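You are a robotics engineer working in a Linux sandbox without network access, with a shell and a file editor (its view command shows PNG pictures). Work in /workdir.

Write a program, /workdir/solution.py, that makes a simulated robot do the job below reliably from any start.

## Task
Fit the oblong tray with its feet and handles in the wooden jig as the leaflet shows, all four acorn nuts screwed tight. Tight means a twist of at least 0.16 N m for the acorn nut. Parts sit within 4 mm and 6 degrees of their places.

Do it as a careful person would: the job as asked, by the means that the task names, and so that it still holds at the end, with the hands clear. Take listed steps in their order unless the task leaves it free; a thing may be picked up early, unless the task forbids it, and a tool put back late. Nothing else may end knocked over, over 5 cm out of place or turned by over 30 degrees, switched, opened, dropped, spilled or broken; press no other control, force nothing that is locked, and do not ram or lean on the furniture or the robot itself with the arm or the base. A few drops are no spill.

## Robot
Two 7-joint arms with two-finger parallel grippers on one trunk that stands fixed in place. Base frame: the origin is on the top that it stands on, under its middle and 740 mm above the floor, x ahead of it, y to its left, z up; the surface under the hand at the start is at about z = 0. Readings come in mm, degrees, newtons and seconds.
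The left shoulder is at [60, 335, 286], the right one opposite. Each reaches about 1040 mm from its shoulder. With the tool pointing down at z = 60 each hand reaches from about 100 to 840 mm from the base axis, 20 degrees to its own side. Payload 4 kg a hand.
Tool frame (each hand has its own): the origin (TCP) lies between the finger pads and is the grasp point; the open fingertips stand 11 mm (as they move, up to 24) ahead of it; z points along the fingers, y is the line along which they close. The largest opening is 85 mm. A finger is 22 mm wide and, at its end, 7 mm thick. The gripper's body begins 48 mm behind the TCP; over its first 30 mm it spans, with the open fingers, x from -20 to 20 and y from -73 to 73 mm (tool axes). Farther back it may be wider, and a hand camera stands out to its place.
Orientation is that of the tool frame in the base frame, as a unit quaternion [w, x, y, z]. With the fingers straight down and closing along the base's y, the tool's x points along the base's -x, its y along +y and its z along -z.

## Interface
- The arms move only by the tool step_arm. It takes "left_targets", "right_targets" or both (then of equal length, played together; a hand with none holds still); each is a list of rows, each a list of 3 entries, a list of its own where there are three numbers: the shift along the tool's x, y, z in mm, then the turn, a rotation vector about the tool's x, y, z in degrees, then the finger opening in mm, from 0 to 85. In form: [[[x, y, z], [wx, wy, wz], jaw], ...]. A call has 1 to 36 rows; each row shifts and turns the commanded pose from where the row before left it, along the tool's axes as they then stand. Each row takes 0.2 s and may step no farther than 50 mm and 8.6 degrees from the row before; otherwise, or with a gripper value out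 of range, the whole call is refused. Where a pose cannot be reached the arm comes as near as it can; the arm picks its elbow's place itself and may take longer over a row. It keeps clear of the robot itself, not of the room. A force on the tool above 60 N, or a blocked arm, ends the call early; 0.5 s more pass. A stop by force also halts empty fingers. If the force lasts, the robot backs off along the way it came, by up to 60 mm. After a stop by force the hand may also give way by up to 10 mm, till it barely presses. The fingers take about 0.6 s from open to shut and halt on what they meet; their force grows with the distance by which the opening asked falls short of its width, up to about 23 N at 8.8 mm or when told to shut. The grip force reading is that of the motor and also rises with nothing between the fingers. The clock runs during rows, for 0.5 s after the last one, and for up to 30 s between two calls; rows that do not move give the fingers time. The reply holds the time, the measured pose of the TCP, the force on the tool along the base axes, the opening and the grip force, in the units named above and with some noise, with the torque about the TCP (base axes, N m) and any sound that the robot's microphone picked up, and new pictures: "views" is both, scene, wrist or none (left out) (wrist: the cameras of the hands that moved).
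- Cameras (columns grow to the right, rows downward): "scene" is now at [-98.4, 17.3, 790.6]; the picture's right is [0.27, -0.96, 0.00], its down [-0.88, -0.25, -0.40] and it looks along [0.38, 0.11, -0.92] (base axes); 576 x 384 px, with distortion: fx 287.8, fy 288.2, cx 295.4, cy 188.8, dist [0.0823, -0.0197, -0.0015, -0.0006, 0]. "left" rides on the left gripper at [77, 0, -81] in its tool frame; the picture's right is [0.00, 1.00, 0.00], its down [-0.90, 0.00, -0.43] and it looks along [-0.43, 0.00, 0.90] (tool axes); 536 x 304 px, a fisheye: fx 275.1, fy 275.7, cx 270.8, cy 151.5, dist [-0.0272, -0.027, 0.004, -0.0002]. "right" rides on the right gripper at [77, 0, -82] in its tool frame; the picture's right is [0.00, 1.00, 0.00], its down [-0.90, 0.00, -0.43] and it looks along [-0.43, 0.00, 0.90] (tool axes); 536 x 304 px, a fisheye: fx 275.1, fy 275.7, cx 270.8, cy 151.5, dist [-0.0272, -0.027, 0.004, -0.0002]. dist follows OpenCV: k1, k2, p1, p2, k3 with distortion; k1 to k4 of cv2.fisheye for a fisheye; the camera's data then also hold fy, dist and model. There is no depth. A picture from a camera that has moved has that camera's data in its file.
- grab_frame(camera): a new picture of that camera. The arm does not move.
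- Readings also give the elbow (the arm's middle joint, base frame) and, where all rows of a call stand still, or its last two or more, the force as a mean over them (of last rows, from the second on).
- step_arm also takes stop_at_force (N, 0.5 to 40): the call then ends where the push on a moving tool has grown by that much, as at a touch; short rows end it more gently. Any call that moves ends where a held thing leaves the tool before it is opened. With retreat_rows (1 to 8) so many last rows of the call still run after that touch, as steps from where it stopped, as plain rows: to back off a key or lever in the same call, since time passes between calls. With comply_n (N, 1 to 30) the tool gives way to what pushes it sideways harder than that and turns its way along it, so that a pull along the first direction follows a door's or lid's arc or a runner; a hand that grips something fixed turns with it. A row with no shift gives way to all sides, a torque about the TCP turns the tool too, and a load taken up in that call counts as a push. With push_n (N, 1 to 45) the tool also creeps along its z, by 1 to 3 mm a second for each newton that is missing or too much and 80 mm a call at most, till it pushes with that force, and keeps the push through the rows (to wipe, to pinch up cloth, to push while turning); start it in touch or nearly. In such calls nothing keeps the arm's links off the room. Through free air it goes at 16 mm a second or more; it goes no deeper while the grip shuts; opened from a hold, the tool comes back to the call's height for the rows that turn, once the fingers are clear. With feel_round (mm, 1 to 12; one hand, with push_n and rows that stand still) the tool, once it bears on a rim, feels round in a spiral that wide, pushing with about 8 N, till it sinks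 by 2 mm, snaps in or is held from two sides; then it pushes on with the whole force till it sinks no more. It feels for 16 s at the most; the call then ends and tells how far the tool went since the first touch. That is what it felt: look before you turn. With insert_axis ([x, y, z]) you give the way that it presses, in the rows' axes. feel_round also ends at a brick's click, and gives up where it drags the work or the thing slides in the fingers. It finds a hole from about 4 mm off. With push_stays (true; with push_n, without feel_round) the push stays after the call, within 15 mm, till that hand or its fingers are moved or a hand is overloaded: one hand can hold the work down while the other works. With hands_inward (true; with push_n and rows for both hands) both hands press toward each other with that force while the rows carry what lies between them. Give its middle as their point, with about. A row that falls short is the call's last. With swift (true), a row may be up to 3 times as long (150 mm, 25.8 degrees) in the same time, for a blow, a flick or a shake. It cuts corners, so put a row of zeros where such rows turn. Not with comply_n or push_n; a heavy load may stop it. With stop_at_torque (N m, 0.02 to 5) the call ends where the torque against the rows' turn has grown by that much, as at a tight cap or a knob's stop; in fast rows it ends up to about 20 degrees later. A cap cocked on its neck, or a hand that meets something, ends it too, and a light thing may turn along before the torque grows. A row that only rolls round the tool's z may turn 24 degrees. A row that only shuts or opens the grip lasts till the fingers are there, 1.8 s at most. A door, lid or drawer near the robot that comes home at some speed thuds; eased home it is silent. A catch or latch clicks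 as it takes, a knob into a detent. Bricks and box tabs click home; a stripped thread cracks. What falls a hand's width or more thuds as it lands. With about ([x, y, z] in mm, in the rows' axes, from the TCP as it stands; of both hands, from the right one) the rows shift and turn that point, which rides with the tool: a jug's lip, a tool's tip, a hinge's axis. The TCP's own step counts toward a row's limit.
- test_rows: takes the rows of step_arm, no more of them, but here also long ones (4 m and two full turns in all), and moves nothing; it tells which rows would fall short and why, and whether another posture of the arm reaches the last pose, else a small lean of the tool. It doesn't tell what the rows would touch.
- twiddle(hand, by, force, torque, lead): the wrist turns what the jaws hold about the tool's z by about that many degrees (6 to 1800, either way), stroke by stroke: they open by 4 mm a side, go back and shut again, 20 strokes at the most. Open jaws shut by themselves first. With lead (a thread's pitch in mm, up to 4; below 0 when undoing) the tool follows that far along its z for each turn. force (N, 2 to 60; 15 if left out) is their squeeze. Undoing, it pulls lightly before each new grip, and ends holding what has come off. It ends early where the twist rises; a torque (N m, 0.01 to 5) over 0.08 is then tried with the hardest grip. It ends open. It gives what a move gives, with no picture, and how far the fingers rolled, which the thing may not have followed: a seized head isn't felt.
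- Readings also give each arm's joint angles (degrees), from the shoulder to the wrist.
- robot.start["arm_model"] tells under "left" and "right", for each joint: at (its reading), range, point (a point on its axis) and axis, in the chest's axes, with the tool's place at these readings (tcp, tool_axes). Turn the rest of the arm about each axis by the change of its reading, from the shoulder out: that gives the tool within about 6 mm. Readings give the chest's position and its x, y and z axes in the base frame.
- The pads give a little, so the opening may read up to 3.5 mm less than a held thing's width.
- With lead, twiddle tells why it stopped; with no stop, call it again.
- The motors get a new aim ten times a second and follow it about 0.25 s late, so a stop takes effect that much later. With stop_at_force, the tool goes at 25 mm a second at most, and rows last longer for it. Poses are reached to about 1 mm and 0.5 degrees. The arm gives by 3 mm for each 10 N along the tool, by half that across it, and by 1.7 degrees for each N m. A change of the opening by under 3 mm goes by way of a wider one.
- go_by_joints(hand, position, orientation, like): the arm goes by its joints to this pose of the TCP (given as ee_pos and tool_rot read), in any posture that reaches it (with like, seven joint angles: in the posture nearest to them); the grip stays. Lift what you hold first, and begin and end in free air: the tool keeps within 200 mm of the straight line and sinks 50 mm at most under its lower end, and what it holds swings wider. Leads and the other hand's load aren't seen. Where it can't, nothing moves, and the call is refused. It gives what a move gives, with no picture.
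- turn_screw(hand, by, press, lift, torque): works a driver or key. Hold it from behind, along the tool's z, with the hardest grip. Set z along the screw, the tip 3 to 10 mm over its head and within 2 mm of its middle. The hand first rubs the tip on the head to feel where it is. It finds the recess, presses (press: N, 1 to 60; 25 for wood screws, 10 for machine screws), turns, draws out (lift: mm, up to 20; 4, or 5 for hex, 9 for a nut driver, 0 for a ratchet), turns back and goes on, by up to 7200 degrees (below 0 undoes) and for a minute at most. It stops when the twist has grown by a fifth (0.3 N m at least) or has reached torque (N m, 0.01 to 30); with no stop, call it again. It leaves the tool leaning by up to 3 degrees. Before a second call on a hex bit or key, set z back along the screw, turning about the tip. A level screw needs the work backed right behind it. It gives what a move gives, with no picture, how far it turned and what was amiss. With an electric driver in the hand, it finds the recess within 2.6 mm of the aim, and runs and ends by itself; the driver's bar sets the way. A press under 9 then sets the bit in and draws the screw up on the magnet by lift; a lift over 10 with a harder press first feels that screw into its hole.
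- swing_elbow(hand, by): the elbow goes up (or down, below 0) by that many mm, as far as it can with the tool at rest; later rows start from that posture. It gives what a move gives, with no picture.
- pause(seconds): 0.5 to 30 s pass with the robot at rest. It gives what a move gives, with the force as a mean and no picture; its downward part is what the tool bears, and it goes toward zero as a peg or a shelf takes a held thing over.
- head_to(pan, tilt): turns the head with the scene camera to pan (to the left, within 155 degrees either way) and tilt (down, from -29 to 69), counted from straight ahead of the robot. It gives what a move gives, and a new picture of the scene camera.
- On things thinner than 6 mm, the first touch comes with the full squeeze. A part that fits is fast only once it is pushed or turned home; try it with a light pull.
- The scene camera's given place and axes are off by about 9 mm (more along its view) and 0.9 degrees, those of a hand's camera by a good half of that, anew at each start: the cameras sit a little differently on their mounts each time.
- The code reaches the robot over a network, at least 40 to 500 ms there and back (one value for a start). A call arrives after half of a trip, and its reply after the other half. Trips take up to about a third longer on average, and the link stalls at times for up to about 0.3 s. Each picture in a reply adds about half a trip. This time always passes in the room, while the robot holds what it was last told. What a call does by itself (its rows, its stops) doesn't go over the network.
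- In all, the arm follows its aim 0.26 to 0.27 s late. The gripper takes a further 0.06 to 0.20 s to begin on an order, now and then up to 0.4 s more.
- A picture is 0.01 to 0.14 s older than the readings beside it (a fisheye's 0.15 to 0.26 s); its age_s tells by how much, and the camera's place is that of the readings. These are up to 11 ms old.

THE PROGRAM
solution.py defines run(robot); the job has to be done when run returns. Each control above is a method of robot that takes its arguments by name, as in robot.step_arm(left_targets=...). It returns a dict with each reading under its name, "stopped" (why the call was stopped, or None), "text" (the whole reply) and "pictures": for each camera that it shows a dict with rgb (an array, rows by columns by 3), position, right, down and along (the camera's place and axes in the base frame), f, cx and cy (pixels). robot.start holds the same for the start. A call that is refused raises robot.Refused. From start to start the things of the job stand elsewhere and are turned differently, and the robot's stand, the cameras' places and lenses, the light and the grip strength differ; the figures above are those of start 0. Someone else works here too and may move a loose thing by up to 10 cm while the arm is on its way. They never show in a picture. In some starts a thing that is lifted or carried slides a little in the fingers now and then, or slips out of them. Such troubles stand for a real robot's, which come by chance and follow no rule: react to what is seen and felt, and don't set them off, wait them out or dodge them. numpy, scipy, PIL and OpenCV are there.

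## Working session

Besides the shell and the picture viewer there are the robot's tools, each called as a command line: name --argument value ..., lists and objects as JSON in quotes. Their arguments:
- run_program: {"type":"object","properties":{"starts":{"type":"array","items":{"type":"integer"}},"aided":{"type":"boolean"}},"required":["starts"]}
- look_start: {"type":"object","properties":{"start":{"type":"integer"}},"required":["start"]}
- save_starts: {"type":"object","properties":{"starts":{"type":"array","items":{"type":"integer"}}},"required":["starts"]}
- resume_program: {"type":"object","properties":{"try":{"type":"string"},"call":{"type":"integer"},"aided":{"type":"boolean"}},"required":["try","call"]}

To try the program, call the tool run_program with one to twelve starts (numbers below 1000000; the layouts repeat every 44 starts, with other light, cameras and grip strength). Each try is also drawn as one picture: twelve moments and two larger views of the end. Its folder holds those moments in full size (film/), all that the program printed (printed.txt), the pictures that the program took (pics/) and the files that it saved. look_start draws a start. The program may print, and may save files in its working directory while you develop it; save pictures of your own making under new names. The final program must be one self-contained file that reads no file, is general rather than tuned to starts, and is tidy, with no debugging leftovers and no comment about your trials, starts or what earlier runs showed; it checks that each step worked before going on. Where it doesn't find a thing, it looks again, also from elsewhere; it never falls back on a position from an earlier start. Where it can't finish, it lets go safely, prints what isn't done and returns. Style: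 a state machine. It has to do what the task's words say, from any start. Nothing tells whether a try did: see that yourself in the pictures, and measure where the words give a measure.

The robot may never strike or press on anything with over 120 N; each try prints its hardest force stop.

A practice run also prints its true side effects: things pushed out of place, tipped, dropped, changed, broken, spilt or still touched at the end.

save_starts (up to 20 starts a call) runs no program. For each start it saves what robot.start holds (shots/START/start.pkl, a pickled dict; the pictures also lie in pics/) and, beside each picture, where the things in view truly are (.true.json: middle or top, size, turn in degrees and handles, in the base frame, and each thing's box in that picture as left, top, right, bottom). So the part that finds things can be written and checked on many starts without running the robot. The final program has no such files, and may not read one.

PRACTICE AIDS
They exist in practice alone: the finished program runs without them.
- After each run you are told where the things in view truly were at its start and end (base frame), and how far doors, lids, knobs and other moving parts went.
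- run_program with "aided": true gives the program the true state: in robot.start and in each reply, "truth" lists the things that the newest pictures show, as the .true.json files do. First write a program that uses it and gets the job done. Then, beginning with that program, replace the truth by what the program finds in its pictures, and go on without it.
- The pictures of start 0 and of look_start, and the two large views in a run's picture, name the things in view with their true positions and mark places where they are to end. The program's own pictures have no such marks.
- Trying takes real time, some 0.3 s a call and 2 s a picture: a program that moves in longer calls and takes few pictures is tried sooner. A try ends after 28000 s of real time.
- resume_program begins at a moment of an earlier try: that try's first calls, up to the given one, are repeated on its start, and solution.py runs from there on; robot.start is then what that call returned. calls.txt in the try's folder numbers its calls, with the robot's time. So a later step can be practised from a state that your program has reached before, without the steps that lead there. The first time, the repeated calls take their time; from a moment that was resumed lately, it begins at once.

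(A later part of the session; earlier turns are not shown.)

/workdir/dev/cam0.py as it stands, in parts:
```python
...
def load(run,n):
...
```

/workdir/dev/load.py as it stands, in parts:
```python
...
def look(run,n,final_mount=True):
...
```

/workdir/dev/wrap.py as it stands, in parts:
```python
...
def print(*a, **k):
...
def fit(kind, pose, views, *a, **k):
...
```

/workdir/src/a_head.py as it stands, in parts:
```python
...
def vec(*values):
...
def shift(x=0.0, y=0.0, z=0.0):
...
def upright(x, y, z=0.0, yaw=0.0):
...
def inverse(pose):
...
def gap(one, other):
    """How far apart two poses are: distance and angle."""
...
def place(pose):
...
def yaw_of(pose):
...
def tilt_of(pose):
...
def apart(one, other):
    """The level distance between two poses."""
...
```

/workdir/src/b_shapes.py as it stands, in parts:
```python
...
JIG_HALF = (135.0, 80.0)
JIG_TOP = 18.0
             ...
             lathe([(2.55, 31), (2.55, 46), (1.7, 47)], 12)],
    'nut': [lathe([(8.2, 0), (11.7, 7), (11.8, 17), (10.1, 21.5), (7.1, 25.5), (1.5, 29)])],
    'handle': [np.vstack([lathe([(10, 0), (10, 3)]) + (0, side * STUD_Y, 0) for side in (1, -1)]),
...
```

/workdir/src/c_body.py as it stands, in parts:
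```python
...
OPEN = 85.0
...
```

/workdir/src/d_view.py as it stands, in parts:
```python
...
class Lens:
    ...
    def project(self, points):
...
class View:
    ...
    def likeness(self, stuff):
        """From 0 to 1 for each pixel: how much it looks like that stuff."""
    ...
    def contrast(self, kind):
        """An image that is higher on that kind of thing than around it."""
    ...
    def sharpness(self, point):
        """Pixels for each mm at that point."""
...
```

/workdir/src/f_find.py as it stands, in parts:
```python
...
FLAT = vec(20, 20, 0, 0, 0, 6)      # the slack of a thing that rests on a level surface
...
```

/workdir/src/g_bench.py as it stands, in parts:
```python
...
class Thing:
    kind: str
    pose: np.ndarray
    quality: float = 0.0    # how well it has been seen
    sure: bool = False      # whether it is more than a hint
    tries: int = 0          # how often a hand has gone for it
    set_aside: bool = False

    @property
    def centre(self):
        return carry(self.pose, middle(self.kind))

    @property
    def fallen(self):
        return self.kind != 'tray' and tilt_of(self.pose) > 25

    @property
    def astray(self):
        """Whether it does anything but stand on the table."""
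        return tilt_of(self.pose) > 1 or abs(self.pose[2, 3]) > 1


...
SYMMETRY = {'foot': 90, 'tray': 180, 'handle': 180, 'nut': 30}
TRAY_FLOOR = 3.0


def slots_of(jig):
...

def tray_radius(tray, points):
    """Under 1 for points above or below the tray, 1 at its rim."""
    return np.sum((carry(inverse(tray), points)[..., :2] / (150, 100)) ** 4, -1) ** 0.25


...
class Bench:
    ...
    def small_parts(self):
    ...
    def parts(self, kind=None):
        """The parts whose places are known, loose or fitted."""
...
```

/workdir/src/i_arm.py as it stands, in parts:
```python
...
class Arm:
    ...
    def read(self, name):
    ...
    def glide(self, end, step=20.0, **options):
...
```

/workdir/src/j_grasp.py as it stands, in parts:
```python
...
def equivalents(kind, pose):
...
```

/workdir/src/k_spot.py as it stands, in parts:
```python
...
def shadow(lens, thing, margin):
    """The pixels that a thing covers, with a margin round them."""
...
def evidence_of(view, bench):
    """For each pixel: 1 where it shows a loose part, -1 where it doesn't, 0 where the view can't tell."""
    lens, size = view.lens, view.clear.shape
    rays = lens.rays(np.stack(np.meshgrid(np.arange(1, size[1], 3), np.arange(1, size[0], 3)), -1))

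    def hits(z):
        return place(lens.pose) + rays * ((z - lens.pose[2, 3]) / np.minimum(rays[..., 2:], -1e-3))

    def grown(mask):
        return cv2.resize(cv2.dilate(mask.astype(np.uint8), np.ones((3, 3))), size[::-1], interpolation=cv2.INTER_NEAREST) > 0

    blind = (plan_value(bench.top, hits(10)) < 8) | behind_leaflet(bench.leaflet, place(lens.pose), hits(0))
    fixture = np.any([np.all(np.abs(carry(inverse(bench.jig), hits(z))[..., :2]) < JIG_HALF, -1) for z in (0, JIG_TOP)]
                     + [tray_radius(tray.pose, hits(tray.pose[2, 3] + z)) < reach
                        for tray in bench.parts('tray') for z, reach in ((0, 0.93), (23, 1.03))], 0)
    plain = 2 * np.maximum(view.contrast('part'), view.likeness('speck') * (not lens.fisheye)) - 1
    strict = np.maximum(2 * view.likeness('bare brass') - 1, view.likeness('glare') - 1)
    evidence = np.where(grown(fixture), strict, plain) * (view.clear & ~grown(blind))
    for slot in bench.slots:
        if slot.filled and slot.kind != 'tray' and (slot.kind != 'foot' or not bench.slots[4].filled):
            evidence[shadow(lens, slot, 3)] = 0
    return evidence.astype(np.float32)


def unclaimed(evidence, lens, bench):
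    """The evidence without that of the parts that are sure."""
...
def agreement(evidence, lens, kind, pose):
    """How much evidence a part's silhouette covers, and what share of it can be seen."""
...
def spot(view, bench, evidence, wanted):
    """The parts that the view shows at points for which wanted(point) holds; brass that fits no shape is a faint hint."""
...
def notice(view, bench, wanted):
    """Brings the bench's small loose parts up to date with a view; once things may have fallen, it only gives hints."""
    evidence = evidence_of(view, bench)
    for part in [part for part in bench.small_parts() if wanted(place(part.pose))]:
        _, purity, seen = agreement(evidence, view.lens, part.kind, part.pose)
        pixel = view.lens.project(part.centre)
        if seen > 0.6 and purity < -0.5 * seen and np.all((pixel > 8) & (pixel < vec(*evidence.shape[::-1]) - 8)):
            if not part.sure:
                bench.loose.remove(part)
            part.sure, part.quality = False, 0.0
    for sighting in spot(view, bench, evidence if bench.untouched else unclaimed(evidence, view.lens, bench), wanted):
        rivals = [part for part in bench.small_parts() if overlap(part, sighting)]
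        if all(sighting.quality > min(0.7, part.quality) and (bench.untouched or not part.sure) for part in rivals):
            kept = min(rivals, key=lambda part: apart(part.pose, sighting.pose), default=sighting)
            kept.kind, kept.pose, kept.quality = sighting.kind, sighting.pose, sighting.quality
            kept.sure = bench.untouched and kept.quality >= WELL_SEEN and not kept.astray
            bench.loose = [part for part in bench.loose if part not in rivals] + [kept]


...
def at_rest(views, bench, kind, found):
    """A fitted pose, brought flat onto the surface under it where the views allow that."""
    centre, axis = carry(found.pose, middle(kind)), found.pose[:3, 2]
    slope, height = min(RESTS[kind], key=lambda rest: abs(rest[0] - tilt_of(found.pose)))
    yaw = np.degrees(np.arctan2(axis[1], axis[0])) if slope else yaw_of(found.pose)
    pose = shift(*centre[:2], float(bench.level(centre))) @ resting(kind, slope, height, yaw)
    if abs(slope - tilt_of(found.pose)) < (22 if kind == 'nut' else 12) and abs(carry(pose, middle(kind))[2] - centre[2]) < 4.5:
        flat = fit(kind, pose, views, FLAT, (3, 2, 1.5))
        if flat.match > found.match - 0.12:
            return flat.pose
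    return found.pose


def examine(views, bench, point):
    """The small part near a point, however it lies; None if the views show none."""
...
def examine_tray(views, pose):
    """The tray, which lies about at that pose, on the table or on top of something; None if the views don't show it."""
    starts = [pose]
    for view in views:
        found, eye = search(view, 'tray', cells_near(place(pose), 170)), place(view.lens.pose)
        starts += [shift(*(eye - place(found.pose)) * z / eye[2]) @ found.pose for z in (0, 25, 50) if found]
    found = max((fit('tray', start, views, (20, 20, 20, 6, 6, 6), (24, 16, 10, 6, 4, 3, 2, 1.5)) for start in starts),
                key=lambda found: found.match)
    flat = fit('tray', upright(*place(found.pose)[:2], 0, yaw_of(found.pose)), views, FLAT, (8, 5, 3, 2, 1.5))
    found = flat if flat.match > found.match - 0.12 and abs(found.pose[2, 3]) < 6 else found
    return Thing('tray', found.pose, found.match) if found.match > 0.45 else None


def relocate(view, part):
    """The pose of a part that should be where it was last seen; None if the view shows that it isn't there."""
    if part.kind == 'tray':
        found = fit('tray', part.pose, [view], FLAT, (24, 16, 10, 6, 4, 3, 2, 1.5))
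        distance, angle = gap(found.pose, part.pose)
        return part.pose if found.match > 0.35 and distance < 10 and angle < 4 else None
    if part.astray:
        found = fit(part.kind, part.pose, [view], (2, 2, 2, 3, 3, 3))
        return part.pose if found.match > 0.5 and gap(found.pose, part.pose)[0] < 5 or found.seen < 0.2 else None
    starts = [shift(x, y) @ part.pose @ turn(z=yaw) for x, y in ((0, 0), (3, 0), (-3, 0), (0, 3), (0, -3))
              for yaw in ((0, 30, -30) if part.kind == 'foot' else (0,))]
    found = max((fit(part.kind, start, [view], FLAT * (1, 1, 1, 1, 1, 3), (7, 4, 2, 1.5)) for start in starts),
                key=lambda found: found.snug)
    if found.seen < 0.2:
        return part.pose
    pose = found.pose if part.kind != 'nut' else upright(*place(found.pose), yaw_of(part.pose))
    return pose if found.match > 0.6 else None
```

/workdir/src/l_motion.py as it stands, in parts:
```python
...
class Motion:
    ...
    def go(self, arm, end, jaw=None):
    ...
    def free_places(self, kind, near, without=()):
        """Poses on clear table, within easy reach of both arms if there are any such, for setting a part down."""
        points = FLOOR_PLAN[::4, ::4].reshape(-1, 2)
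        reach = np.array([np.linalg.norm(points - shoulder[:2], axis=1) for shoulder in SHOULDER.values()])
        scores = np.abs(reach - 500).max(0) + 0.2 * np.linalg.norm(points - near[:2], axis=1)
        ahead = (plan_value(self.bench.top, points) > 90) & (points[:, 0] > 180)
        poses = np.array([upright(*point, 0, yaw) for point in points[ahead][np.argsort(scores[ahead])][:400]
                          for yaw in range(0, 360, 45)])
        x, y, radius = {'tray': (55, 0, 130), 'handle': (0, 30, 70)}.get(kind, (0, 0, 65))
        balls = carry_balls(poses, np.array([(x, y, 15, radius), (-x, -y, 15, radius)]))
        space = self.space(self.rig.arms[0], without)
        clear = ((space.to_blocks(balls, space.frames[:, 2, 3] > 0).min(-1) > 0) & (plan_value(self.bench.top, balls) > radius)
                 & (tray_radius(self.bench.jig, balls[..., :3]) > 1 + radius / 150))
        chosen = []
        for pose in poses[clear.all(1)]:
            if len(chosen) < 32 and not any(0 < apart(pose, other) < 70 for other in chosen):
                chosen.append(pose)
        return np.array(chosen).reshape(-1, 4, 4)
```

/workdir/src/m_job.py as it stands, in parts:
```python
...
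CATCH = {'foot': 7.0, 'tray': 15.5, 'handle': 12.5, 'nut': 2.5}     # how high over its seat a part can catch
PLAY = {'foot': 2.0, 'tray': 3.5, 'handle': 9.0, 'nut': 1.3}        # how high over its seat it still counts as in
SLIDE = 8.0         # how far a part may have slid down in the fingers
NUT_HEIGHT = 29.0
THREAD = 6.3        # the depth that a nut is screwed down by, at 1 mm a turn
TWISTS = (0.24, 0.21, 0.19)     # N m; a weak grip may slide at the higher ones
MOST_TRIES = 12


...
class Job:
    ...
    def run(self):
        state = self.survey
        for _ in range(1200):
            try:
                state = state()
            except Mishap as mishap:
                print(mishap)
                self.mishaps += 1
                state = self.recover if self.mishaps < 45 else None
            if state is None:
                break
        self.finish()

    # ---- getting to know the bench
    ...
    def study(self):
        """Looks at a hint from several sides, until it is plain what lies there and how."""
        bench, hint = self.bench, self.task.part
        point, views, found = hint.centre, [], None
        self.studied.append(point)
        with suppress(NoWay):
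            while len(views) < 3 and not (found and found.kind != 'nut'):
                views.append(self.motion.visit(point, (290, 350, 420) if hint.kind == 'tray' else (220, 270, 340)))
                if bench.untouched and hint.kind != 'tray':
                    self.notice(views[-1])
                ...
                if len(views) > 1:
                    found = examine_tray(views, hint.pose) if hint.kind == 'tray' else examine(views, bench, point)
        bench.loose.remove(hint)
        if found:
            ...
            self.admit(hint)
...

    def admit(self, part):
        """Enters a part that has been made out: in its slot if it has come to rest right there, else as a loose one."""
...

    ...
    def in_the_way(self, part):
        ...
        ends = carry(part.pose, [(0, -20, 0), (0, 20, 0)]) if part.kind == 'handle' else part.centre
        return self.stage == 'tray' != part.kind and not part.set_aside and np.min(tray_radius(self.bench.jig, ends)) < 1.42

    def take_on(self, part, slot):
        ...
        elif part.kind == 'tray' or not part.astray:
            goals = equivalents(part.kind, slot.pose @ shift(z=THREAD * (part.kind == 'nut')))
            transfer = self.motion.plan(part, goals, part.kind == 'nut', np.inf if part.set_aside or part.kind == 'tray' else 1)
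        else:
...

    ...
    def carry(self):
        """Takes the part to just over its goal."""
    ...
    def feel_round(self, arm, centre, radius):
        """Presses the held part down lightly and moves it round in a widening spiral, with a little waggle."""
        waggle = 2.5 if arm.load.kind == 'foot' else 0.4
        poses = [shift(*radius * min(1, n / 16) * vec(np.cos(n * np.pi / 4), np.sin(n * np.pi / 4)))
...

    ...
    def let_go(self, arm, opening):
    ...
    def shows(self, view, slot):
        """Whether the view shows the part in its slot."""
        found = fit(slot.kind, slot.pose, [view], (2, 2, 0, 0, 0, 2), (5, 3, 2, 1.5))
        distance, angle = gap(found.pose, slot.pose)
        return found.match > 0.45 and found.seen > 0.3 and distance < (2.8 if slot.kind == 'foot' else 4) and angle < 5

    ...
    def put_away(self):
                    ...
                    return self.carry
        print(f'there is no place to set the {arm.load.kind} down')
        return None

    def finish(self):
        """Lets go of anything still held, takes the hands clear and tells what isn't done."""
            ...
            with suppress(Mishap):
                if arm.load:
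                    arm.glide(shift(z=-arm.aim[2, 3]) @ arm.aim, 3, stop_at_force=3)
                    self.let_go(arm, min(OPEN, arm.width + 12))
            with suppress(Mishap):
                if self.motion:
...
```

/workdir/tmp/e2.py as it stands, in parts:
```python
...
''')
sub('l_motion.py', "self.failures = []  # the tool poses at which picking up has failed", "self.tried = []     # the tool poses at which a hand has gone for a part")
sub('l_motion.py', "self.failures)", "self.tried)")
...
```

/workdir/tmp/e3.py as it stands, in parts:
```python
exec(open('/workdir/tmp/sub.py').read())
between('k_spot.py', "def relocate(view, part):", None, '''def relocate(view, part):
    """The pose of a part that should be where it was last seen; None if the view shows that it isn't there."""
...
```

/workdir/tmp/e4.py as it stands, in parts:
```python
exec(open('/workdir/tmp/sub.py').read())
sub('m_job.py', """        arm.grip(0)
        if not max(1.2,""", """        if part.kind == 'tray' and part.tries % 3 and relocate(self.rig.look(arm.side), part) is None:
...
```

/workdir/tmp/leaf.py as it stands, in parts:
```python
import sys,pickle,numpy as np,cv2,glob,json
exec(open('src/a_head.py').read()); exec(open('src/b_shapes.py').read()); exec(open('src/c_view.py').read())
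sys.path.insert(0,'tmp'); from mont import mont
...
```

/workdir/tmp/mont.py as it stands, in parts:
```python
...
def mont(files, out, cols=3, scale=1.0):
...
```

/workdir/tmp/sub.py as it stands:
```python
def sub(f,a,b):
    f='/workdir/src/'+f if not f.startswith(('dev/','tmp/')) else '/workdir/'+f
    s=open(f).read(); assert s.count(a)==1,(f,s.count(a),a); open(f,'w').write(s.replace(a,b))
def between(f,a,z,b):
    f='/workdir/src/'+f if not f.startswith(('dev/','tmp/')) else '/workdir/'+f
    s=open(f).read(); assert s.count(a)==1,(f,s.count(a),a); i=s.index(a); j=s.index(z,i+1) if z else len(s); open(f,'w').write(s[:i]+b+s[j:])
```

```bash
cd /workdir; grep -l "relocate L.* tray.*NONE" runs/031*/log.txt runs/030*/log.txt; for f in $(grep -l "relocate L.* tray.*NONE" runs/031*/log.txt runs/030*/log.txt); do grep -B7 -A6 "relocate L.* tray.*NONE" $f | cut -c1-200; done; grep -B12 -A3 "relocate L190 handle.*NONE\|relocate L40 foot.*NONE" runs/03[01]*/log.txt | cut -c1-220
```

```text
runs/030_start12/log.txt
runs/030_start15/log.txt
[483s #326 cpu33] choose
      plan tray (328.7 311.3 0.0 y93.4 t0.0) q1.00 -> tray: left cost 0.7 skew 0.0 goal (330.9 -0.6 43.0 y90.0 t0.0)
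[488s #329 cpu33] approach
      fit relocate L59 tray (325.6 312.6 0.0 y90.8 t0.0) m0.72 s0.55 d[-3.1  1.4  0.   0.   0.  -2.6] err[-1.4 0.6 -0.4 y-2.2 T0 z0]
      relocate L59 tray was err[1.7 -0.7 -0.4 y0.4 T0 z0] -> (328.7 311.3 0.0 y93.4 t0.0) err[1.7 -0.7 -0.4 y0.4 T0 z0]
[493s #333 cpu34] grasp
      fit relocate L60 tray (297.9 325.7 0.0 y117.8 t0.0) m0.37 s0.41 d[-30.7  14.4   0.    0.    0.   24.4] err[-29.1 14.7 -7.4 y23.8 T4 z-1]
      relocate L60 tray was err[1.7 0.3 -7.4 y-0.6 T4 z-1] -> NONE
the tray is not where it was
[501s #339 cpu34] recover
[505s #341 cpu34] choose
[505s #341 cpu34] take_stock
[505s #341 cpu34] study
      swing {'hand': 'left', 'by': 14.725207540296879} now off 55.0
--
[519s #354 cpu35] choose
      plan tray (326.7 310.2 0.0 y93.3 t0.0) q1.00 -> tray: left cost 0.7 skew 0.0 goal (330.9 -0.6 43.0 y90.0 t0.0)
[519s #355 cpu36] approach
      fit relocate L64 tray (324.9 310.5 0.0 y94.7 t0.0) m0.73 s0.57 d[-1.9  0.4  0.   0.   0.   1.4] err[-1.1 -0.5 -0.4 y0.7 T0 z0]
      relocate L64 tray was err[0.7 -0.8 -0.4 y-0.7 T0 z0] -> (326.7 310.2 0.0 y93.3 t0.0) err[0.7 -0.8 -0.4 y-0.7 T0 z0]
[525s #359 cpu36] grasp
      fit relocate L65 tray (298.0 305.4 0.0 y67.4 t0.0) m0.43 s0.39 d[-28.7  -4.8   0.    0.    0.  -25.9] err[-29.0 -5.6 -6.4 y-25.6 T4 z-1]
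      relocate L65 tray was err[-0.3 -0.8 -6.4 y0.3 T4 z-1] -> NONE
the tray is not where it was
[533s #365 cpu36] recover
[537s #367 cpu36] choose
[537s #367 cpu36] take_stock
[537s #367 cpu36] study
      swing {'hand': 'left', 'by': 52.5263293607718} now off 50.0
[722s #414 cpu46] choose
      plan tray (787.3 10.7 0.0 y113.2 t0.0) q1.00 -> tray: right cost 1.8 skew 0.6 goal (450.6 -31.2 43.0 y-180.0 t0.0)
[722s #415 cpu46] approach
      fit relocate L77 tray (787.4 14.3 0.0 y112.7 t0.0) m0.70 s0.61 d[ 0.1  3.6  0.   0.   0.  -0.5] err[0.4 3.3 -0.4 y-0.3 T0 z0]
      relocate L77 tray was err[0.3 -0.3 -0.4 y0.2 T0 z0] -> (787.3 10.7 0.0 y113.2 t0.0) err[0.3 -0.3 -0.4 y0.2 T0 z0]
[734s #419 cpu46] grasp
      fit relocate L78 tray (794.3 -6.6 0.0 y116.8 t0.0) m0.54 s0.40 d[  7.  -17.3   0.    0.    0.    3.7] err[6.3 -18.6 -6.4 y2.8 T4 z-1]
      relocate L78 tray was err[-0.7 -1.3 -6.4 y-0.8 T4 z-1] -> NONE
the tray is not where it was
[744s #425 cpu46] recover
[749s #427 cpu46] choose
[749s #427 cpu47] take_stock
[749s #427 cpu47] study
      swing {'hand': 'right', 'by': 24.30167794718318} now off 39.0
runs/031_start20/log.txt-      stock nut (385.0 65.6 0.0 y3.5 t0.0) q0.75 sure
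runs/031_start20/log.txt-      stock foot (116.8 -226.0 0.0 y32.0 t0.0) q1.02 sure
runs/031_start20/log.txt-      stock tray (914.5 21.5 0.0 y0.7 t0.0) q1.00 sure
runs/031_start20/log.txt-      stock foot (477.1 27.1 36.7 y-174.9 t113.5) q1.00 sure
runs/031_start20/log.txt-[363s #218 cpu18] choose
runs/031_start20/log.txt-[363s #218 cpu18] inspect
runs/031_start20/log.txt-      fit shows L39 foot (446.6 -81.9 11.0 y-179.9 t0.0) m0.69 s0.71 d[-0.4 -0.2  0.   0.   0.   0.1] err[-1.4 0.1 -0.5 y0.1 T0 z11]
runs/031_start20/log.txt-      spot L39 
runs/031_start20/log.txt-[368s #222 cpu18] choose
runs/031_start20/log.txt-      plan foot (477.1 27.1 36.7 y-174.9 t113.5) q1.00 -> None: left cost 3.7 skew 3.0 goal (316.3 -95.2 22.5 y-174.9 t113.5)
runs/031_start20/log.txt-[368s #223 cpu18] approach
runs/031_start20/log.txt-      fit relocate L40 foot (475.1 24.2 33.8 y-176.2 t110.6) m0.34 s1.00 d[-2.  -2.9 -2.8  4.6 -4.6  8.1] err[-1.5 1.1 -4.4 y15.8 T90 z18]
runs/031_start20/log.txt:      relocate L40 foot was err[-1.2 0.4 -2.7 y17.1 T90 z18] -> NONE
runs/031_start20/log.txt-[374s #227 cpu18] choose
runs/031_start20/log.txt-[374s #227 cpu18] take_stock
runs/031_start20/log.txt-[374s #227 cpu18] study
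--
runs/031_start24/log.txt-      stock nut (350.1 -323.0 0.0 y-3.2 t0.0) q1.11 sure
runs/031_start24/log.txt-      stock handle (389.3 -206.1 0.0 y27.3 t0.0) q0.74 sure
runs/031_start24/log.txt-      stock nut (298.8 -191.2 0.0 y-4.1 t0.0) q0.80 sure
runs/031_start24/log.txt-      stock handle (400.5 120.0 46.0 y80.2 t0.0) q1.00 sure
runs/031_start24/log.txt-      stock nut (527.4 -7.0 -1.3 y0.7 t4.4) q1.00 sure
runs/031_start24/log.txt-      stock nut (527.9 88.4 0.0 y-1.8 t0.0) q1.00 sure
runs/031_start24/log.txt-[2141s #1093 cpu102] choose
runs/031_start24/log.txt-      swing {'hand': 'left', 'by': 10.325158724496532} now off 61.0
runs/031_start24/log.txt-      plan handle (400.5 120.0 46.0 y80.2 t0.0) q1.00 -> None: left cost 0.5 skew 0.1 goal (432.0 312.0 0.0 y90.0 t0.0)
runs/031_start24/log.txt-[2145s #1095 cpu103] approach
runs/031_start24/log.txt-      swing {'hand': 'left', 'by': 8.648924673597662} now off 36.0
runs/031_start24/log.txt-      fit relocate L190 handle (399.1 120.2 45.8 y79.1 t0.6) m0.26 s1.00 d[-1.4  0.2 -0.2  0.2  0.5 -1.1] err[-1.7 1.1 -0.9 y-0.9 T0 z46]
runs/031_start24/log.txt:      relocate L190 handle was err[-0.5 1.0 -0.7 y0.2 T0 z46] -> NONE
runs/031_start24/log.txt-[2154s #1100 cpu103] grasp
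runs/031_start24/log.txt-      fit gripped L191 handle (399.5 120.3 46.0 y79.7 t0.0) m0.64 s0.60 d[-1.   0.3  0.   0.   0.  -0.5] err[-1.5 1.3 -0.7 y-0.3 T1 z46]
runs/031_start24/log.txt-[2166s #1107 cpu103] carry
```

```bash
cd /workdir; cat > tmp/e1.py <<'EOF'
exec(open('/workdir/tmp/sub.py').read())
sub('b_shapes.py',"[(8.2, 0), (11.7, 7), (11.8, 17), (10.1, 21.5), (7.1, 25.5), (1.5, 29)]","[(9.3, 0), (11.8, 6.1), (11.5, 16.6), (9.5, 21.2), (6.8, 25.1), (1.5, 29)]")

# tray outline with a margin
sub('g_bench.py','''def tray_radius(tray, points):
    """Under 1 for points above or below the tray, 1 at its rim."""
    return np.sum((carry(inverse(tray), points)[..., :2] / (150, 100)) ** 4, -1) ** 0.25
''','''def tray_radius(tray, points, margin=0.0):
    """Under 1 for points above or below the tray, 1 at that margin round its rim."""
    return np.sum((carry(inverse(tray), points)[..., :2] / (150 + margin, 100 + margin)) ** 4, -1) ** 0.25
''')
sub('g_bench.py','''    @property
    def done(self):
''','''    @property
    def entry(self):
        """The pose in which its part is let go of."""
        return self.pose @ shift(z=THREAD * (self.kind == 'nut'))

    @property
    def done(self):
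''')
sub('g_bench.py',"TRAY_FLOOR = 3.0\n","TRAY_FLOOR = 3.0\nTHREAD = 6.3    # the depth that a nut is screwed down by, at 1 mm a turn\n")
sub('m_job.py',"THREAD = 6.3        # the depth that a nut is screwed down by, at 1 mm a turn\n","")
sub('l_motion.py',"(tray_radius(self.bench.jig, balls[..., :3]) > 1 + radius / 150))","(tray_radius(self.bench.jig, balls[..., :3], 95) > 1))")
sub('m_job.py',"np.min(tray_radius(self.bench.jig, ends)) < 1.42","np.min(tray_radius(self.bench.jig, ends, 45)) < 1")
sub('m_job.py',"equivalents(part.kind, slot.pose @ shift(z=THREAD * (part.kind == 'nut')))","equivalents(part.kind, slot.entry)")

# the rim's brass band tells nothing
sub('k_spot.py','''    fixture = np.any([np.all(np.abs(carry(inverse(bench.jig), hits(z))[..., :2]) < JIG_HALF, -1) for z in (0, JIG_TOP)]
                     + [tray_radius(tray.pose, hits(tray.pose[2, 3] + z)) < reach
                        for tray in bench.parts('tray') for z, reach in ((0, 0.93), (23, 1.03))], 0)
''','''    fixture = np.any([np.all(np.abs(carry(inverse(bench.jig), hits(z))[..., :2]) < JIG_HALF, -1) for z in (0, JIG_TOP)], 0)
    for tray in bench.parts('tray'):
        floor, band, rim = (tray_radius(tray.pose, hits(tray.pose[2, 3] + z)) for z in (0, 12, 23))
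        fixture |= (floor < 0.93) | (rim < 1.03)
        blind |= ((band < 0.96) | (rim < 1.02)) & ((band > 0.93) | (rim > 0.97))     # the rim's band is of brass too
''')
sub('k_spot.py','''    for part in [part for part in bench.small_parts() if wanted(place(part.pose))]:
        _, purity, seen = agreement(evidence, view.lens, part.kind, part.pose)
        pixel = view.lens.project(part.centre)
        if seen > 0.6 and purity < -0.5 * seen and np.all((pixel > 8) & (pixel < vec(*evidence.shape[::-1]) - 8)):
            if not part.sure:
                bench.loose.remove(part)
            part.sure, part.quality = False, 0.0
''','''    for hint in [part for part in bench.small_parts() if not part.sure and wanted(place(part.pose))]:
        _, purity, seen = agreement(evidence, view.lens, hint.kind, hint.pose)
        pixel = view.lens.project(hint.centre)
        if seen > 0.6 and purity < -0.5 * seen and np.all((pixel > 8) & (pixel < vec(*evidence.shape[::-1]) - 8)):
            bench.loose.remove(hint)
''')
sub('k_spot.py','''    """A fitted pose, brought flat onto the surface under it where the views allow that."""''','''    """A fitted pose, brought flat onto the surface under it if it stands on the table or the views allow that."""''')
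sub('k_spot.py','''        if flat.match > found.match - 0.12:
            return flat.pose
''','''        if flat.match > found.match - 0.12 or not Thing(kind, pose).astray:
            return flat.pose
''')
sub('k_spot.py','''    flat = fit('tray', upright(*place(found.pose)[:2], 0, yaw_of(found.pose)), views, FLAT, (8, 5, 3, 2, 1.5))
    found = flat if flat.match > found.match - 0.12 and abs(found.pose[2, 3]) < 6 else found
    return Thing('tray', found.pose, found.match) if found.match > 0.45 else None
''','''    pose = found.pose
    if abs(pose[2, 3]) < 6 and tilt_of(pose) < 3:
        pose = fit('tray', upright(*place(pose)[:2], 0, yaw_of(pose)), views, FLAT, (8, 5, 3, 2, 1.5)).pose
    return Thing('tray', pose, found.match) if found.match > 0.45 else None
''')
sub('m_job.py','''                    found = examine_tray(views, hint.pose) if hint.kind == 'tray' else examine(views, bench, point)
''','''                    found = self.make_out(views, hint)
''')
sub('m_job.py','''    def admit(self, part):''','''    def make_out(self, views, hint):
        """What the views show at a hint, or None; a nut may have fallen onto a stud, where the handle half hides it."""
        if hint.kind == 'tray':
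            return examine_tray(views, hint.pose)
        for slot in self.bench.slots:
            if self.stage == slot.kind == 'nut' and not slot.filled and apart(slot.pose, hint.pose) < 60:
                if sum(self.shows(view, slot) for view in views) > 1:
                    return Thing('nut', slot.entry)
        return examine(views, self.bench, hint.centre)

    def admit(self, part):''')
sub('m_job.py','''        found = fit(slot.kind, slot.pose, [view], (2, 2, 0, 0, 0, 2), (5, 3, 2, 1.5))
        distance, angle = gap(found.pose, slot.pose)
''','''        found = fit(slot.kind, slot.entry, [view], (2, 2, 0, 0, 0, 2), (5, 3, 2, 1.5))
        distance, angle = gap(found.pose, slot.entry)
''')
sub('m_job.py',"'handle': 9.0,","'handle': 10.5,")
sub('m_job.py',"waggle = 2.5 if arm.load.kind == 'foot' else 0.4","waggle = 2.5 * (1 + self.task.misses) if arm.load.kind == 'foot' else 0.4")
sub('m_job.py','''        print(f'there is no place to set the {arm.load.kind} down')
        return None

''','''        print(f'there is no free place for the {arm.load.kind}')
        self.lay_down(arm)
        return self.choose

    def lay_down(self, arm):
        """Lowers the held part onto whatever is under it and lets go."""
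        arm.glide(shift(z=-arm.aim[2, 3]) @ arm.aim, 3, stop_at_force=3)
        self.let_go(arm, min(OPEN, arm.width + 12))

''')
sub('m_job.py','''                if arm.load:
                    arm.glide(shift(z=-arm.aim[2, 3]) @ arm.aim, 3, stop_at_force=3)
                    self.let_go(arm, min(OPEN, arm.width + 12))
''','''                if arm.load:
                    self.lay_down(arm)
''')
sub('m_job.py','''        state = self.survey
        for _ in range(1200):
            try:
                state = state()
            except Mishap as mishap:
                print(mishap)
                self.mishaps += 1
                state = self.recover if self.mishaps < 45 else None
            if state is None:
                break
        self.finish()
''','''        state, deadline = self.survey, self.rig.reading['time'] + PATIENCE
        while state and self.rig.reading['time'] < deadline and self.mishaps < MOST_MISHAPS:
            try:
                state = state()
            except (Mishap, *BAD_NUMBERS) as mishap:
                print(mishap)
                self.mishaps += 1
                state = self.recover
        self.finish()
''')
sub('m_job.py',"MOST_TRIES = 12\n","""MOST_TRIES = 12     # at one part or slot
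MOST_MISHAPS = 45
PATIENCE = 5000     # seconds
BAD_NUMBERS = (ArithmeticError, LookupError, ValueError, cv2.error)     # what a useless picture can lead to
""")
EOF
python3 tmp/e1.py; cat tmp/v2.py; cat tmp/p3.py
```

```text
exec(open('tmp/drops.py').read())
import sys
N=int(sys.argv[1]); rng=np.random.default_rng(1); ims=[]
for run,kind,ns,t in drops():
    V=[look(run,n) for n in ns][:N]; b=V[0].bench; c=vec(*t['centre']); b.loose=[p for p in b.loose if np.linalg.norm(carry(p.pose,middle(p.kind))-c)>20 or p.kind=='tray']
    for p in b.loose: p.sure=True
    t0=time.time(); R=examine(V,b,c+rng.normal(0,6,3)); t1=time.time()-t0
    hints=[]
    for v in V:
        S=spot(v,b,unclaimed(evidence_of(v,b),v.lens,b),lambda p:v.sharpness(p)>0.65)
        hints.append(''.join(('Y' if s.quality else 'y') if np.linalg.norm(s.centre-c)<30 else ('P' if s.quality else 'p') for s in S) or '-')
    if not R: print(run[9:],ns[0],kind,t['tilt'],'NONE',hints); continue
    print(f"{run[9:]} {ns[0]} {kind:6} t{t['tilt']:3} z{t['foot_top_z'][0]:5.1f} -> {R.kind:6} t{tilt_of(R.pose):5.1f} z{underside(R.kind,R.pose):5.1f} err {(R.centre-c).round(1)} m{R.quality:.2f} {t1:.1f}s",hints, '  <<<<<' if R.kind!=kind or abs(tilt_of(R.pose)-t['tilt'])>12 else '')
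exec(open('tmp/d1.py').read())
import os,time,sys
L=pickle.load(open('/workdir/dev/layouts.pkl','rb'))
def fakejob(s):
    b=truebench(s,L); r=FakeRobot(); rd={'time':0}
    for side in SIDES:
        T=home(side); j,e=posture(side,T); q=Rotation.from_matrix(T[:3,:3]).as_quat()
        rd.update({f'{side}_ee_pos':place(T),f'{side}_tool_rot':[q[3],*q[:3]],f'{side}_gripper_width':40,f'{side}_joint angles':j,f'{side}_elbow':e})
    r.start={**rd,'pictures':{}}; r.test_rows=lambda **a:{}; r.swing_elbow=lambda **a:{}
    job=Job(r); job.bench=b; job.motion=Motion(job.rig,b); job.motion.rest=lambda arm:None
    for p in b.loose: p.quality=1
    return job
if __name__=='__main__' and len(sys.argv)>1:
  for s in range(30):
    job=fakejob(s); b=job.bench; b.loose=[p for p in b.loose if p.kind!='foot']
    for sl in b.slots[:4]: sl.filled=True
    way=job.in_the_way(); b.loose=[p for p in b.loose if p not in way]
    part=b.parts('tray')[0]; slot=b.slots[4]; t0=time.time()
    ok=job.take_on(part,slot); o=f"{s} inway {len(way)} {ok} {time.time()-t0:.1f}s tray {place(part.pose)[:2].round()} jig {place(b.jig)[:2].round()} "
    if ok:
        t=job.task.transfer; arm=job.task.arm
        pick=part.pose@t.grasp; Ld=Load('tray',inverse(t.grasp),3); j=posture(arm.side,pick)[0]
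        way,_=next(job.motion.space(arm,[part]).ways(j,shift(z=12)@pick,shift(z=25)@t.goal@t.grasp,3,Ld),([],0))
        o+=f"{arm.side} cost {t.cost:.1f} skew {t.skew:.1f} rows {len(way)} top {max([(w@Ld.pose)[2,3] for w in way],default=0):.0f} yaw {yaw_of(part.pose):.0f}->{yaw_of(t.goal):.0f}"
    else:
        ok=job.take_on(part,None); o+=f"aside {ok} {ok and ps(job.task.transfer.goal)}"
    print(o,flush=True)
```

```bash
cd /workdir; python3 - <<'EOF'
exec(open('/workdir/tmp/sub.py').read())
sub('m_job.py','''        while state and self.rig.reading['time'] < deadline and self.mishaps < MOST_MISHAPS:
            try:''','''        for _ in range(MOST_STEPS):
            if not state or self.rig.reading['time'] > deadline or self.mishaps > MOST_MISHAPS:
                break
            try:''')
sub('m_job.py',"MOST_MISHAPS = 45\n","MOST_MISHAPS = 45\nMOST_STEPS = 1200\n")
EOF
python3 tmp/v2.py 3 > tmp/v2.out & 
cat > tmp/n4.py <<'EOF'
exec(open('dev/load.py').read())
for n in range(128,160):
    v=look('031_start17',n); b=v.bench
    b.loose=[p for p in b.loose if p.sure]
    S=spot(v,b,unclaimed(evidence_of(v,b),v.lens,b),lambda p:v.sharpness(p)>0.65)
    print(n,[(s.kind,round(s.quality,2),place(s.pose).round().tolist()) for s in S])
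ims=[]
for n in (129,130,133,135,141,152):
    v=look('031_start17',n); b=v.bench; e=evidence_of(v,b)
    im=v.picture['rgb'][...,::-1].copy(); im[e==0]=im[e==0]//3; im[e>0]=(0,0,255); ims.append(im)
mont(ims,'tmp/m.png',3,1)
EOF
python3 tmp/n4.py; wait; cat tmp/v2.out
```

```text
128 []
129 [('nut', 0.0, [253.0, -198.0, 0.0])]
130 []
131 [('nut', np.float64(0.29), [304.0, -193.0, 12.0])]
132 []
133 [('nut', 0.0, [219.0, -152.0, 46.0])]
134 []
135 [('nut', np.float64(0.25), [225.0, -144.0, 46.0])]
136 [('nut', 0.0, [249.0, -196.0, 0.0])]
137 []
138 []
139 [('nut', 0.0, [225.0, -142.0, 46.0])]
140 []
141 [('nut', 0.0, [191.0, 94.0, 46.0])]
142 []
143 []
144 []
145 []
146 []
147 []
148 []
149 [('nut', 0.0, [258.0, -207.0, 0.0])]
150 []
151 []
152 [('nut', np.float64(0.51), [227.0, -140.0, 58.0]), ('nut', 0.0, [333.0, -213.0, 46.0]), ('nut', 0.0, [264.0, -214.0, 46.0])]
153 [('nut', 0.0, [256.0, -204.0, 0.0])]
154 [('nut', np.float64(0.32), [224.0, -162.0, 46.0])]
155 [('nut', 0.0, [160.0, -160.0, 0.0])]
156 []
157 []
158 [('nut', np.float64(0.28), [231.0, -143.0, 46.0])]
159 []
12 21 foot   t  0 z 18.0 -> foot   t  0.0 z 18.0 err [ 0.7 -0.7 -0.5] m0.88 0.8s ['Y', 'Y', 'Y'] 
12 28 foot   t  0 z  0.0 -> foot   t  0.0 z  0.0 err [ 0.6 -0.5 -0.5] m0.88 0.8s ['Y', 'Y', 'Y'] 
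12 37 nut    t  0 z  3.0 -> nut    t  0.0 z  3.0 err [ 0.8 -0.5 -0.5] m0.97 1.0s ['y', 'Y', 'y'] 
12 44 handle t 70 z -1.0 -> handle t 69.0 z -1.5 err [ 0.3 -1.8 -1.5] m0.72 1.3s ['yy', 'yy', 'Yppy'] 
12 51 nut    t 51 z  5.0 -> nut    t 52.3 z  9.7 err [ 0.7 -0.1 -1.1] m0.77 0.9s ['PYP', 'YP', 'PYp'] 
13 21 foot   t 90 z  0.0 -> foot   t 90.0 z  0.0 err [ 1.2  1.4 -0.6] m0.82 1.1s ['Y', 'Y', 'Y'] 
13 28 handle t 95 z -4.0 -> handle t 95.5 z -0.0 err [ 1.5  0.1 -0.1] m0.64 0.9s ['Y', 'Y', 'Y'] 
13 36 foot   t 90 z  0.0 -> foot   t 90.0 z  0.0 err [ 0.9  0.3 -0.6] m0.81 0.8s ['Y', 'Y', 'Y'] 
13 44 nut    t  0 z  0.0 -> nut    t  0.0 z  0.0 err [ 0.8  0.4 -0.5] m0.98 0.8s ['YP', 'YP', 'Y'] 
14 21 foot   t 90 z  0.0 -> foot   t 90.0 z  0.0 err [-0.9 -0.4 -0.6] m0.82 1.3s ['Y', 'Y', 'Y'] 
14 28 nut    t119 z-10.0 -> nut    t119.0 z  0.6 err [-0.9  1.1  0.2] m0.94 1.0s ['Y', 'Y', 'Y'] 
14 35 foot   t 90 z 18.0 -> foot   t 90.0 z 18.0 err [-1.6 -0.  -0.6] m0.86 1.3s ['Y', 'YP', 'Y'] 
14 43 foot   t 37 z 12.0 -> foot   t 36.1 z 12.0 err [-1.2  0.3 -0.6] m0.76 0.9s ['Yp', 'y', 'Y'] 
14 50 handle t120 z -7.0 -> handle t122.8 z -3.0 err [ 0.2  1.2 -2.1] m0.73 1.2s ['Y', 'YPppy', 'Y'] 
15 21 foot   t 90 z 18.0 -> foot   t 90.0 z 18.0 err [ 1.5 -1.3 -0.6] m0.78 0.7s ['Yy', 'Y', 'Y'] 
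15 28 foot   t  0 z 18.0 -> foot   t  0.0 z 18.0 err [ 1.1 -0.7 -0.5] m0.98 0.9s ['Y', 'Y', 'Y'] 
15 36 nut    t 90 z -5.0 -> nut    t 89.0 z -0.1 err [ 1.1 -0.4 -0.1] m0.90 1.1s ['Y', 'Y', 'Yp'] 
15 43 nut    t 90 z -2.0 -> nut    t 89.0 z -0.1 err [ 3.9  3.8 -0.1] m0.85 1.1s ['Y', 'Yp', 'Y'] 
15 50 handle t  0 z 18.0 -> handle t  0.0 z 16.3 err [ 0.8 -1.4 -0.7] m0.93 0.9s ['Y', 'Y', 'Y'] 
16 21 foot   t 90 z  0.0 -> foot   t 90.0 z  0.0 err [ 0.1 -1.2 -0.6] m0.80 1.4s ['Y', 'Y', 'Y'] 
16 33 nut    t 90 z  1.0 -> nut    t 89.0 z  2.9 err [ 0.1 -1.1 -0.1] m0.82 1.2s ['Y', 'YP', 'y'] 
16 41 handle t  0 z 18.0 -> handle t  0.0 z 16.3 err [ 0.7 -1.1 -0.7] m0.74 1.4s ['YPPp', 'YPP', 'YP'] 
16 48 nut    t  0 z  3.0 -> nut    t  0.0 z  3.0 err [ 0.9 -1.  -0.5] m0.95 1.2s ['yP', 'Y', 'yP'] 
17 21 foot   t  0 z 18.0 -> foot   t  0.0 z 18.0 err [ 0.3  1.3 -0.5] m0.90 1.3s ['Y', 'Y', 'Y'] 
17 28 foot   t 90 z  0.0 -> foot   t 90.0 z  0.0 err [-1.3  1.1 -0.6] m0.89 1.1s ['Y', 'Y', 'Y'] 
17 35 handle t  0 z  0.0 -> handle t  0.0 z -1.7 err [ 0.1  0.7 -0.7] m0.85 1.3s ['Y', 'Y', 'Y'] 
17 43 nut    t119 z -7.0 -> nut    t119.0 z  0.6 err [0.2 1.2 0.2] m0.94 1.1s ['Yp', 'Yp', 'Yp'] 
17 50 nut    t 90 z -5.0 -> nut    t 90.5 z -2.2 err [ 0.   0.9 -2.5] m0.80 1.0s ['Ypp', 'YPp', 'YPP'] 
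18 21 foot   t 90 z  0.0 -> foot   t 90.0 z  0.0 err [-1.5  1.1 -0.6] m0.80 1.2s ['Yp', 'Y', 'Y'] 
18 28 handle t 95 z -4.0 -> handle t 91.6 z -2.4 err [ 0.5  0.7 -0.9] m0.75 1.0s ['Y', 'Y', 'Y'] 
18 36 nut    t 90 z -2.0 -> nut    t 89.0 z -0.1 err [-0.4  0.3 -0.1] m0.82 1.3s ['Y', 'Y', 'Y'] 
18 43 handle t  0 z  3.0 -> handle t  0.0 z  1.3 err [-0.1  1.3 -0.7] m0.76 1.2s ['Y', 'Y', 'Y'] 
19 21 foot   t  0 z  0.0 -> foot   t  0.0 z  0.0 err [-0.8  0.9 -0.5] m0.92 1.1s ['Y', 'Y', 'Y'] 
19 28 nut    t 90 z 16.0 -> nut    t 89.0 z 17.9 err [-1.4  1.2 -0.1] m0.95 0.8s ['Y', 'Y', 'Y'] 
19 39 nut    t 90 z -2.0 -> nut    t 89.0 z -0.1 err [-1.2  0.9 -0.1] m0.91 0.9s ['Y', 'PY', 'Y'] 
19 46 foot   t 90 z  0.0 -> foot   t 90.0 z  0.0 err [-1.4  1.1 -0.6] m0.86 0.7s ['YP', 'PY', 'YP'] 
19 53 nut    t  0 z  3.0 -> nut    t  0.0 z  3.0 err [-0.5  0.2 -0.5] m0.92 0.9s ['y', 'Py', 'Pyp'] 
```

View /workdir/tmp/m.png

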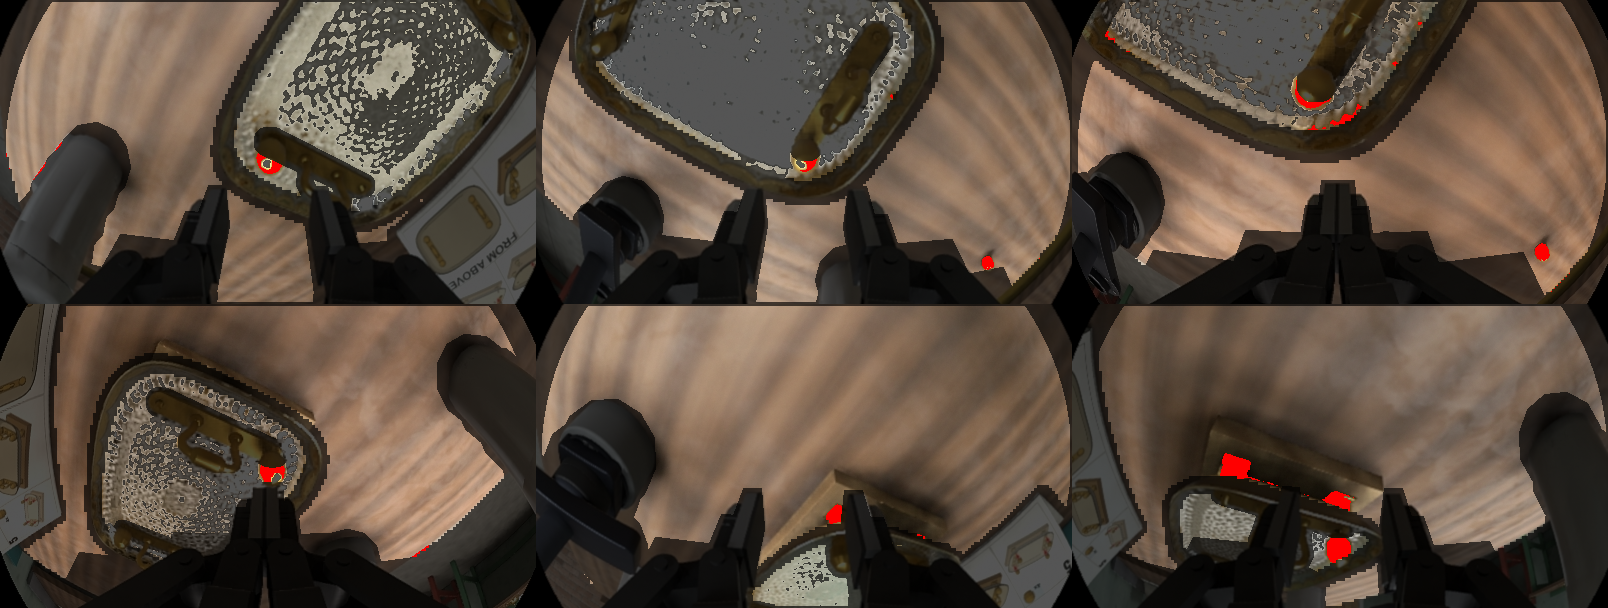

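```bash
cd /workdir; python3 - <<'EOF'
exec(open('/workdir/tmp/sub.py').read())
between('k_spot.py',"    fixture = np.any([np.all(np.abs(carry(inverse(bench.jig)","    return evidence.astype(np.float32)",'''    on_jig = np.any([np.all(np.abs(carry(inverse(bench.jig), hits(z))[..., :2]) < JIG_HALF, -1) for z in (0, JIG_TOP)], 0)
    on_tray = np.zeros_like(on_jig)
    for tray in bench.parts('tray'):
        floor, band, rim = (tray_radius(tray.pose, hits(tray.pose[2, 3] + z)) for z in (0, 12, 23))
        on_tray |= (floor < 0.93) | (rim < 1.03)
        blind |= ((band < 0.96) | (rim < 1.02)) & ((band > 0.93) | (rim > 0.97))     # the rim's band is of brass too
    plain = 2 * np.maximum(view.contrast('part'), view.likeness('speck') * (not lens.fisheye)) - 1
    strict = np.maximum(2 * view.likeness('bare brass') - 1, view.likeness('glare') - 1)
    evidence = np.where(grown(on_jig | on_tray), strict, plain) * (view.clear & ~grown(blind))
    for slot in bench.slots:
        if slot.filled and slot.kind != 'tray':
            evidence[shadow(lens, slot, 3) & ~grown(on_tray & (slot.kind == 'foot'))] = 0
''')
EOF
cat tmp/sub.py; sed -n 38,70p src/k_spot.py
```

```text
def sub(f,a,b):
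    f='/workdir/src/'+f if not f.startswith(('dev/','tmp/')) else '/workdir/'+f
    s=open(f).read(); assert s.count(a)==1,(f,s.count(a),a); open(f,'w').write(s.replace(a,b))
def between(f,a,z,b):
    f='/workdir/src/'+f if not f.startswith(('dev/','tmp/')) else '/workdir/'+f
    s=open(f).read(); assert s.count(a)==1,(f,s.count(a),a); i=s.index(a); j=s.index(z,i+1) if z else len(s); open(f,'w').write(s[:i]+b+s[j:])
    """The pixels that a thing covers, with a margin round them."""
    image = paint(outline_pixels(lens, thing.kind, thing.pose), (lens.height, lens.width))
    return cv2.dilate(image, np.ones((2 * margin + 1, 2 * margin + 1))) > 0


def evidence_of(view, bench):
    """For each pixel: 1 where it shows a loose part, -1 where it doesn't, 0 where the view can't tell."""
    lens, size = view.lens, view.clear.shape
    rays = lens.rays(np.stack(np.meshgrid(np.arange(1, size[1], 3), np.arange(1, size[0], 3)), -1))

    def hits(z):
        return place(lens.pose) + rays * ((z - lens.pose[2, 3]) / np.minimum(rays[..., 2:], -1e-3))

    def grown(mask):
        return cv2.resize(cv2.dilate(mask.astype(np.uint8), np.ones((3, 3))), size[::-1], interpolation=cv2.INTER_NEAREST) > 0

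    blind = (plan_value(bench.top, hits(10)) < 8) | behind_leaflet(bench.leaflet, place(lens.pose), hits(0))
    on_jig = np.any([np.all(np.abs(carry(inverse(bench.jig), hits(z))[..., :2]) < JIG_HALF, -1) for z in (0, JIG_TOP)], 0)
    on_tray = np.zeros_like(on_jig)
    for tray in bench.parts('tray'):
        floor, band, rim = (tray_radius(tray.pose, hits(tray.pose[2, 3] + z)) for z in (0, 12, 23))
        on_tray |= (floor < 0.93) | (rim < 1.03)
        blind |= ((band < 0.96) | (rim < 1.02)) & ((band > 0.93) | (rim > 0.97))     # the rim's band is of brass too
    plain = 2 * np.maximum(view.contrast('part'), view.likeness('speck') * (not lens.fisheye)) - 1
    strict = np.maximum(2 * view.likeness('bare brass') - 1, view.likeness('glare') - 1)
    evidence = np.where(grown(on_jig | on_tray), strict, plain) * (view.clear & ~grown(blind))
    for slot in bench.slots:
        if slot.filled and slot.kind != 'tray':
            evidence[shadow(lens, slot, 3) & ~grown(on_tray & (slot.kind == 'foot'))] = 0
    return evidence.astype(np.float32)


def unclaimed(evidence, lens, bench):
```

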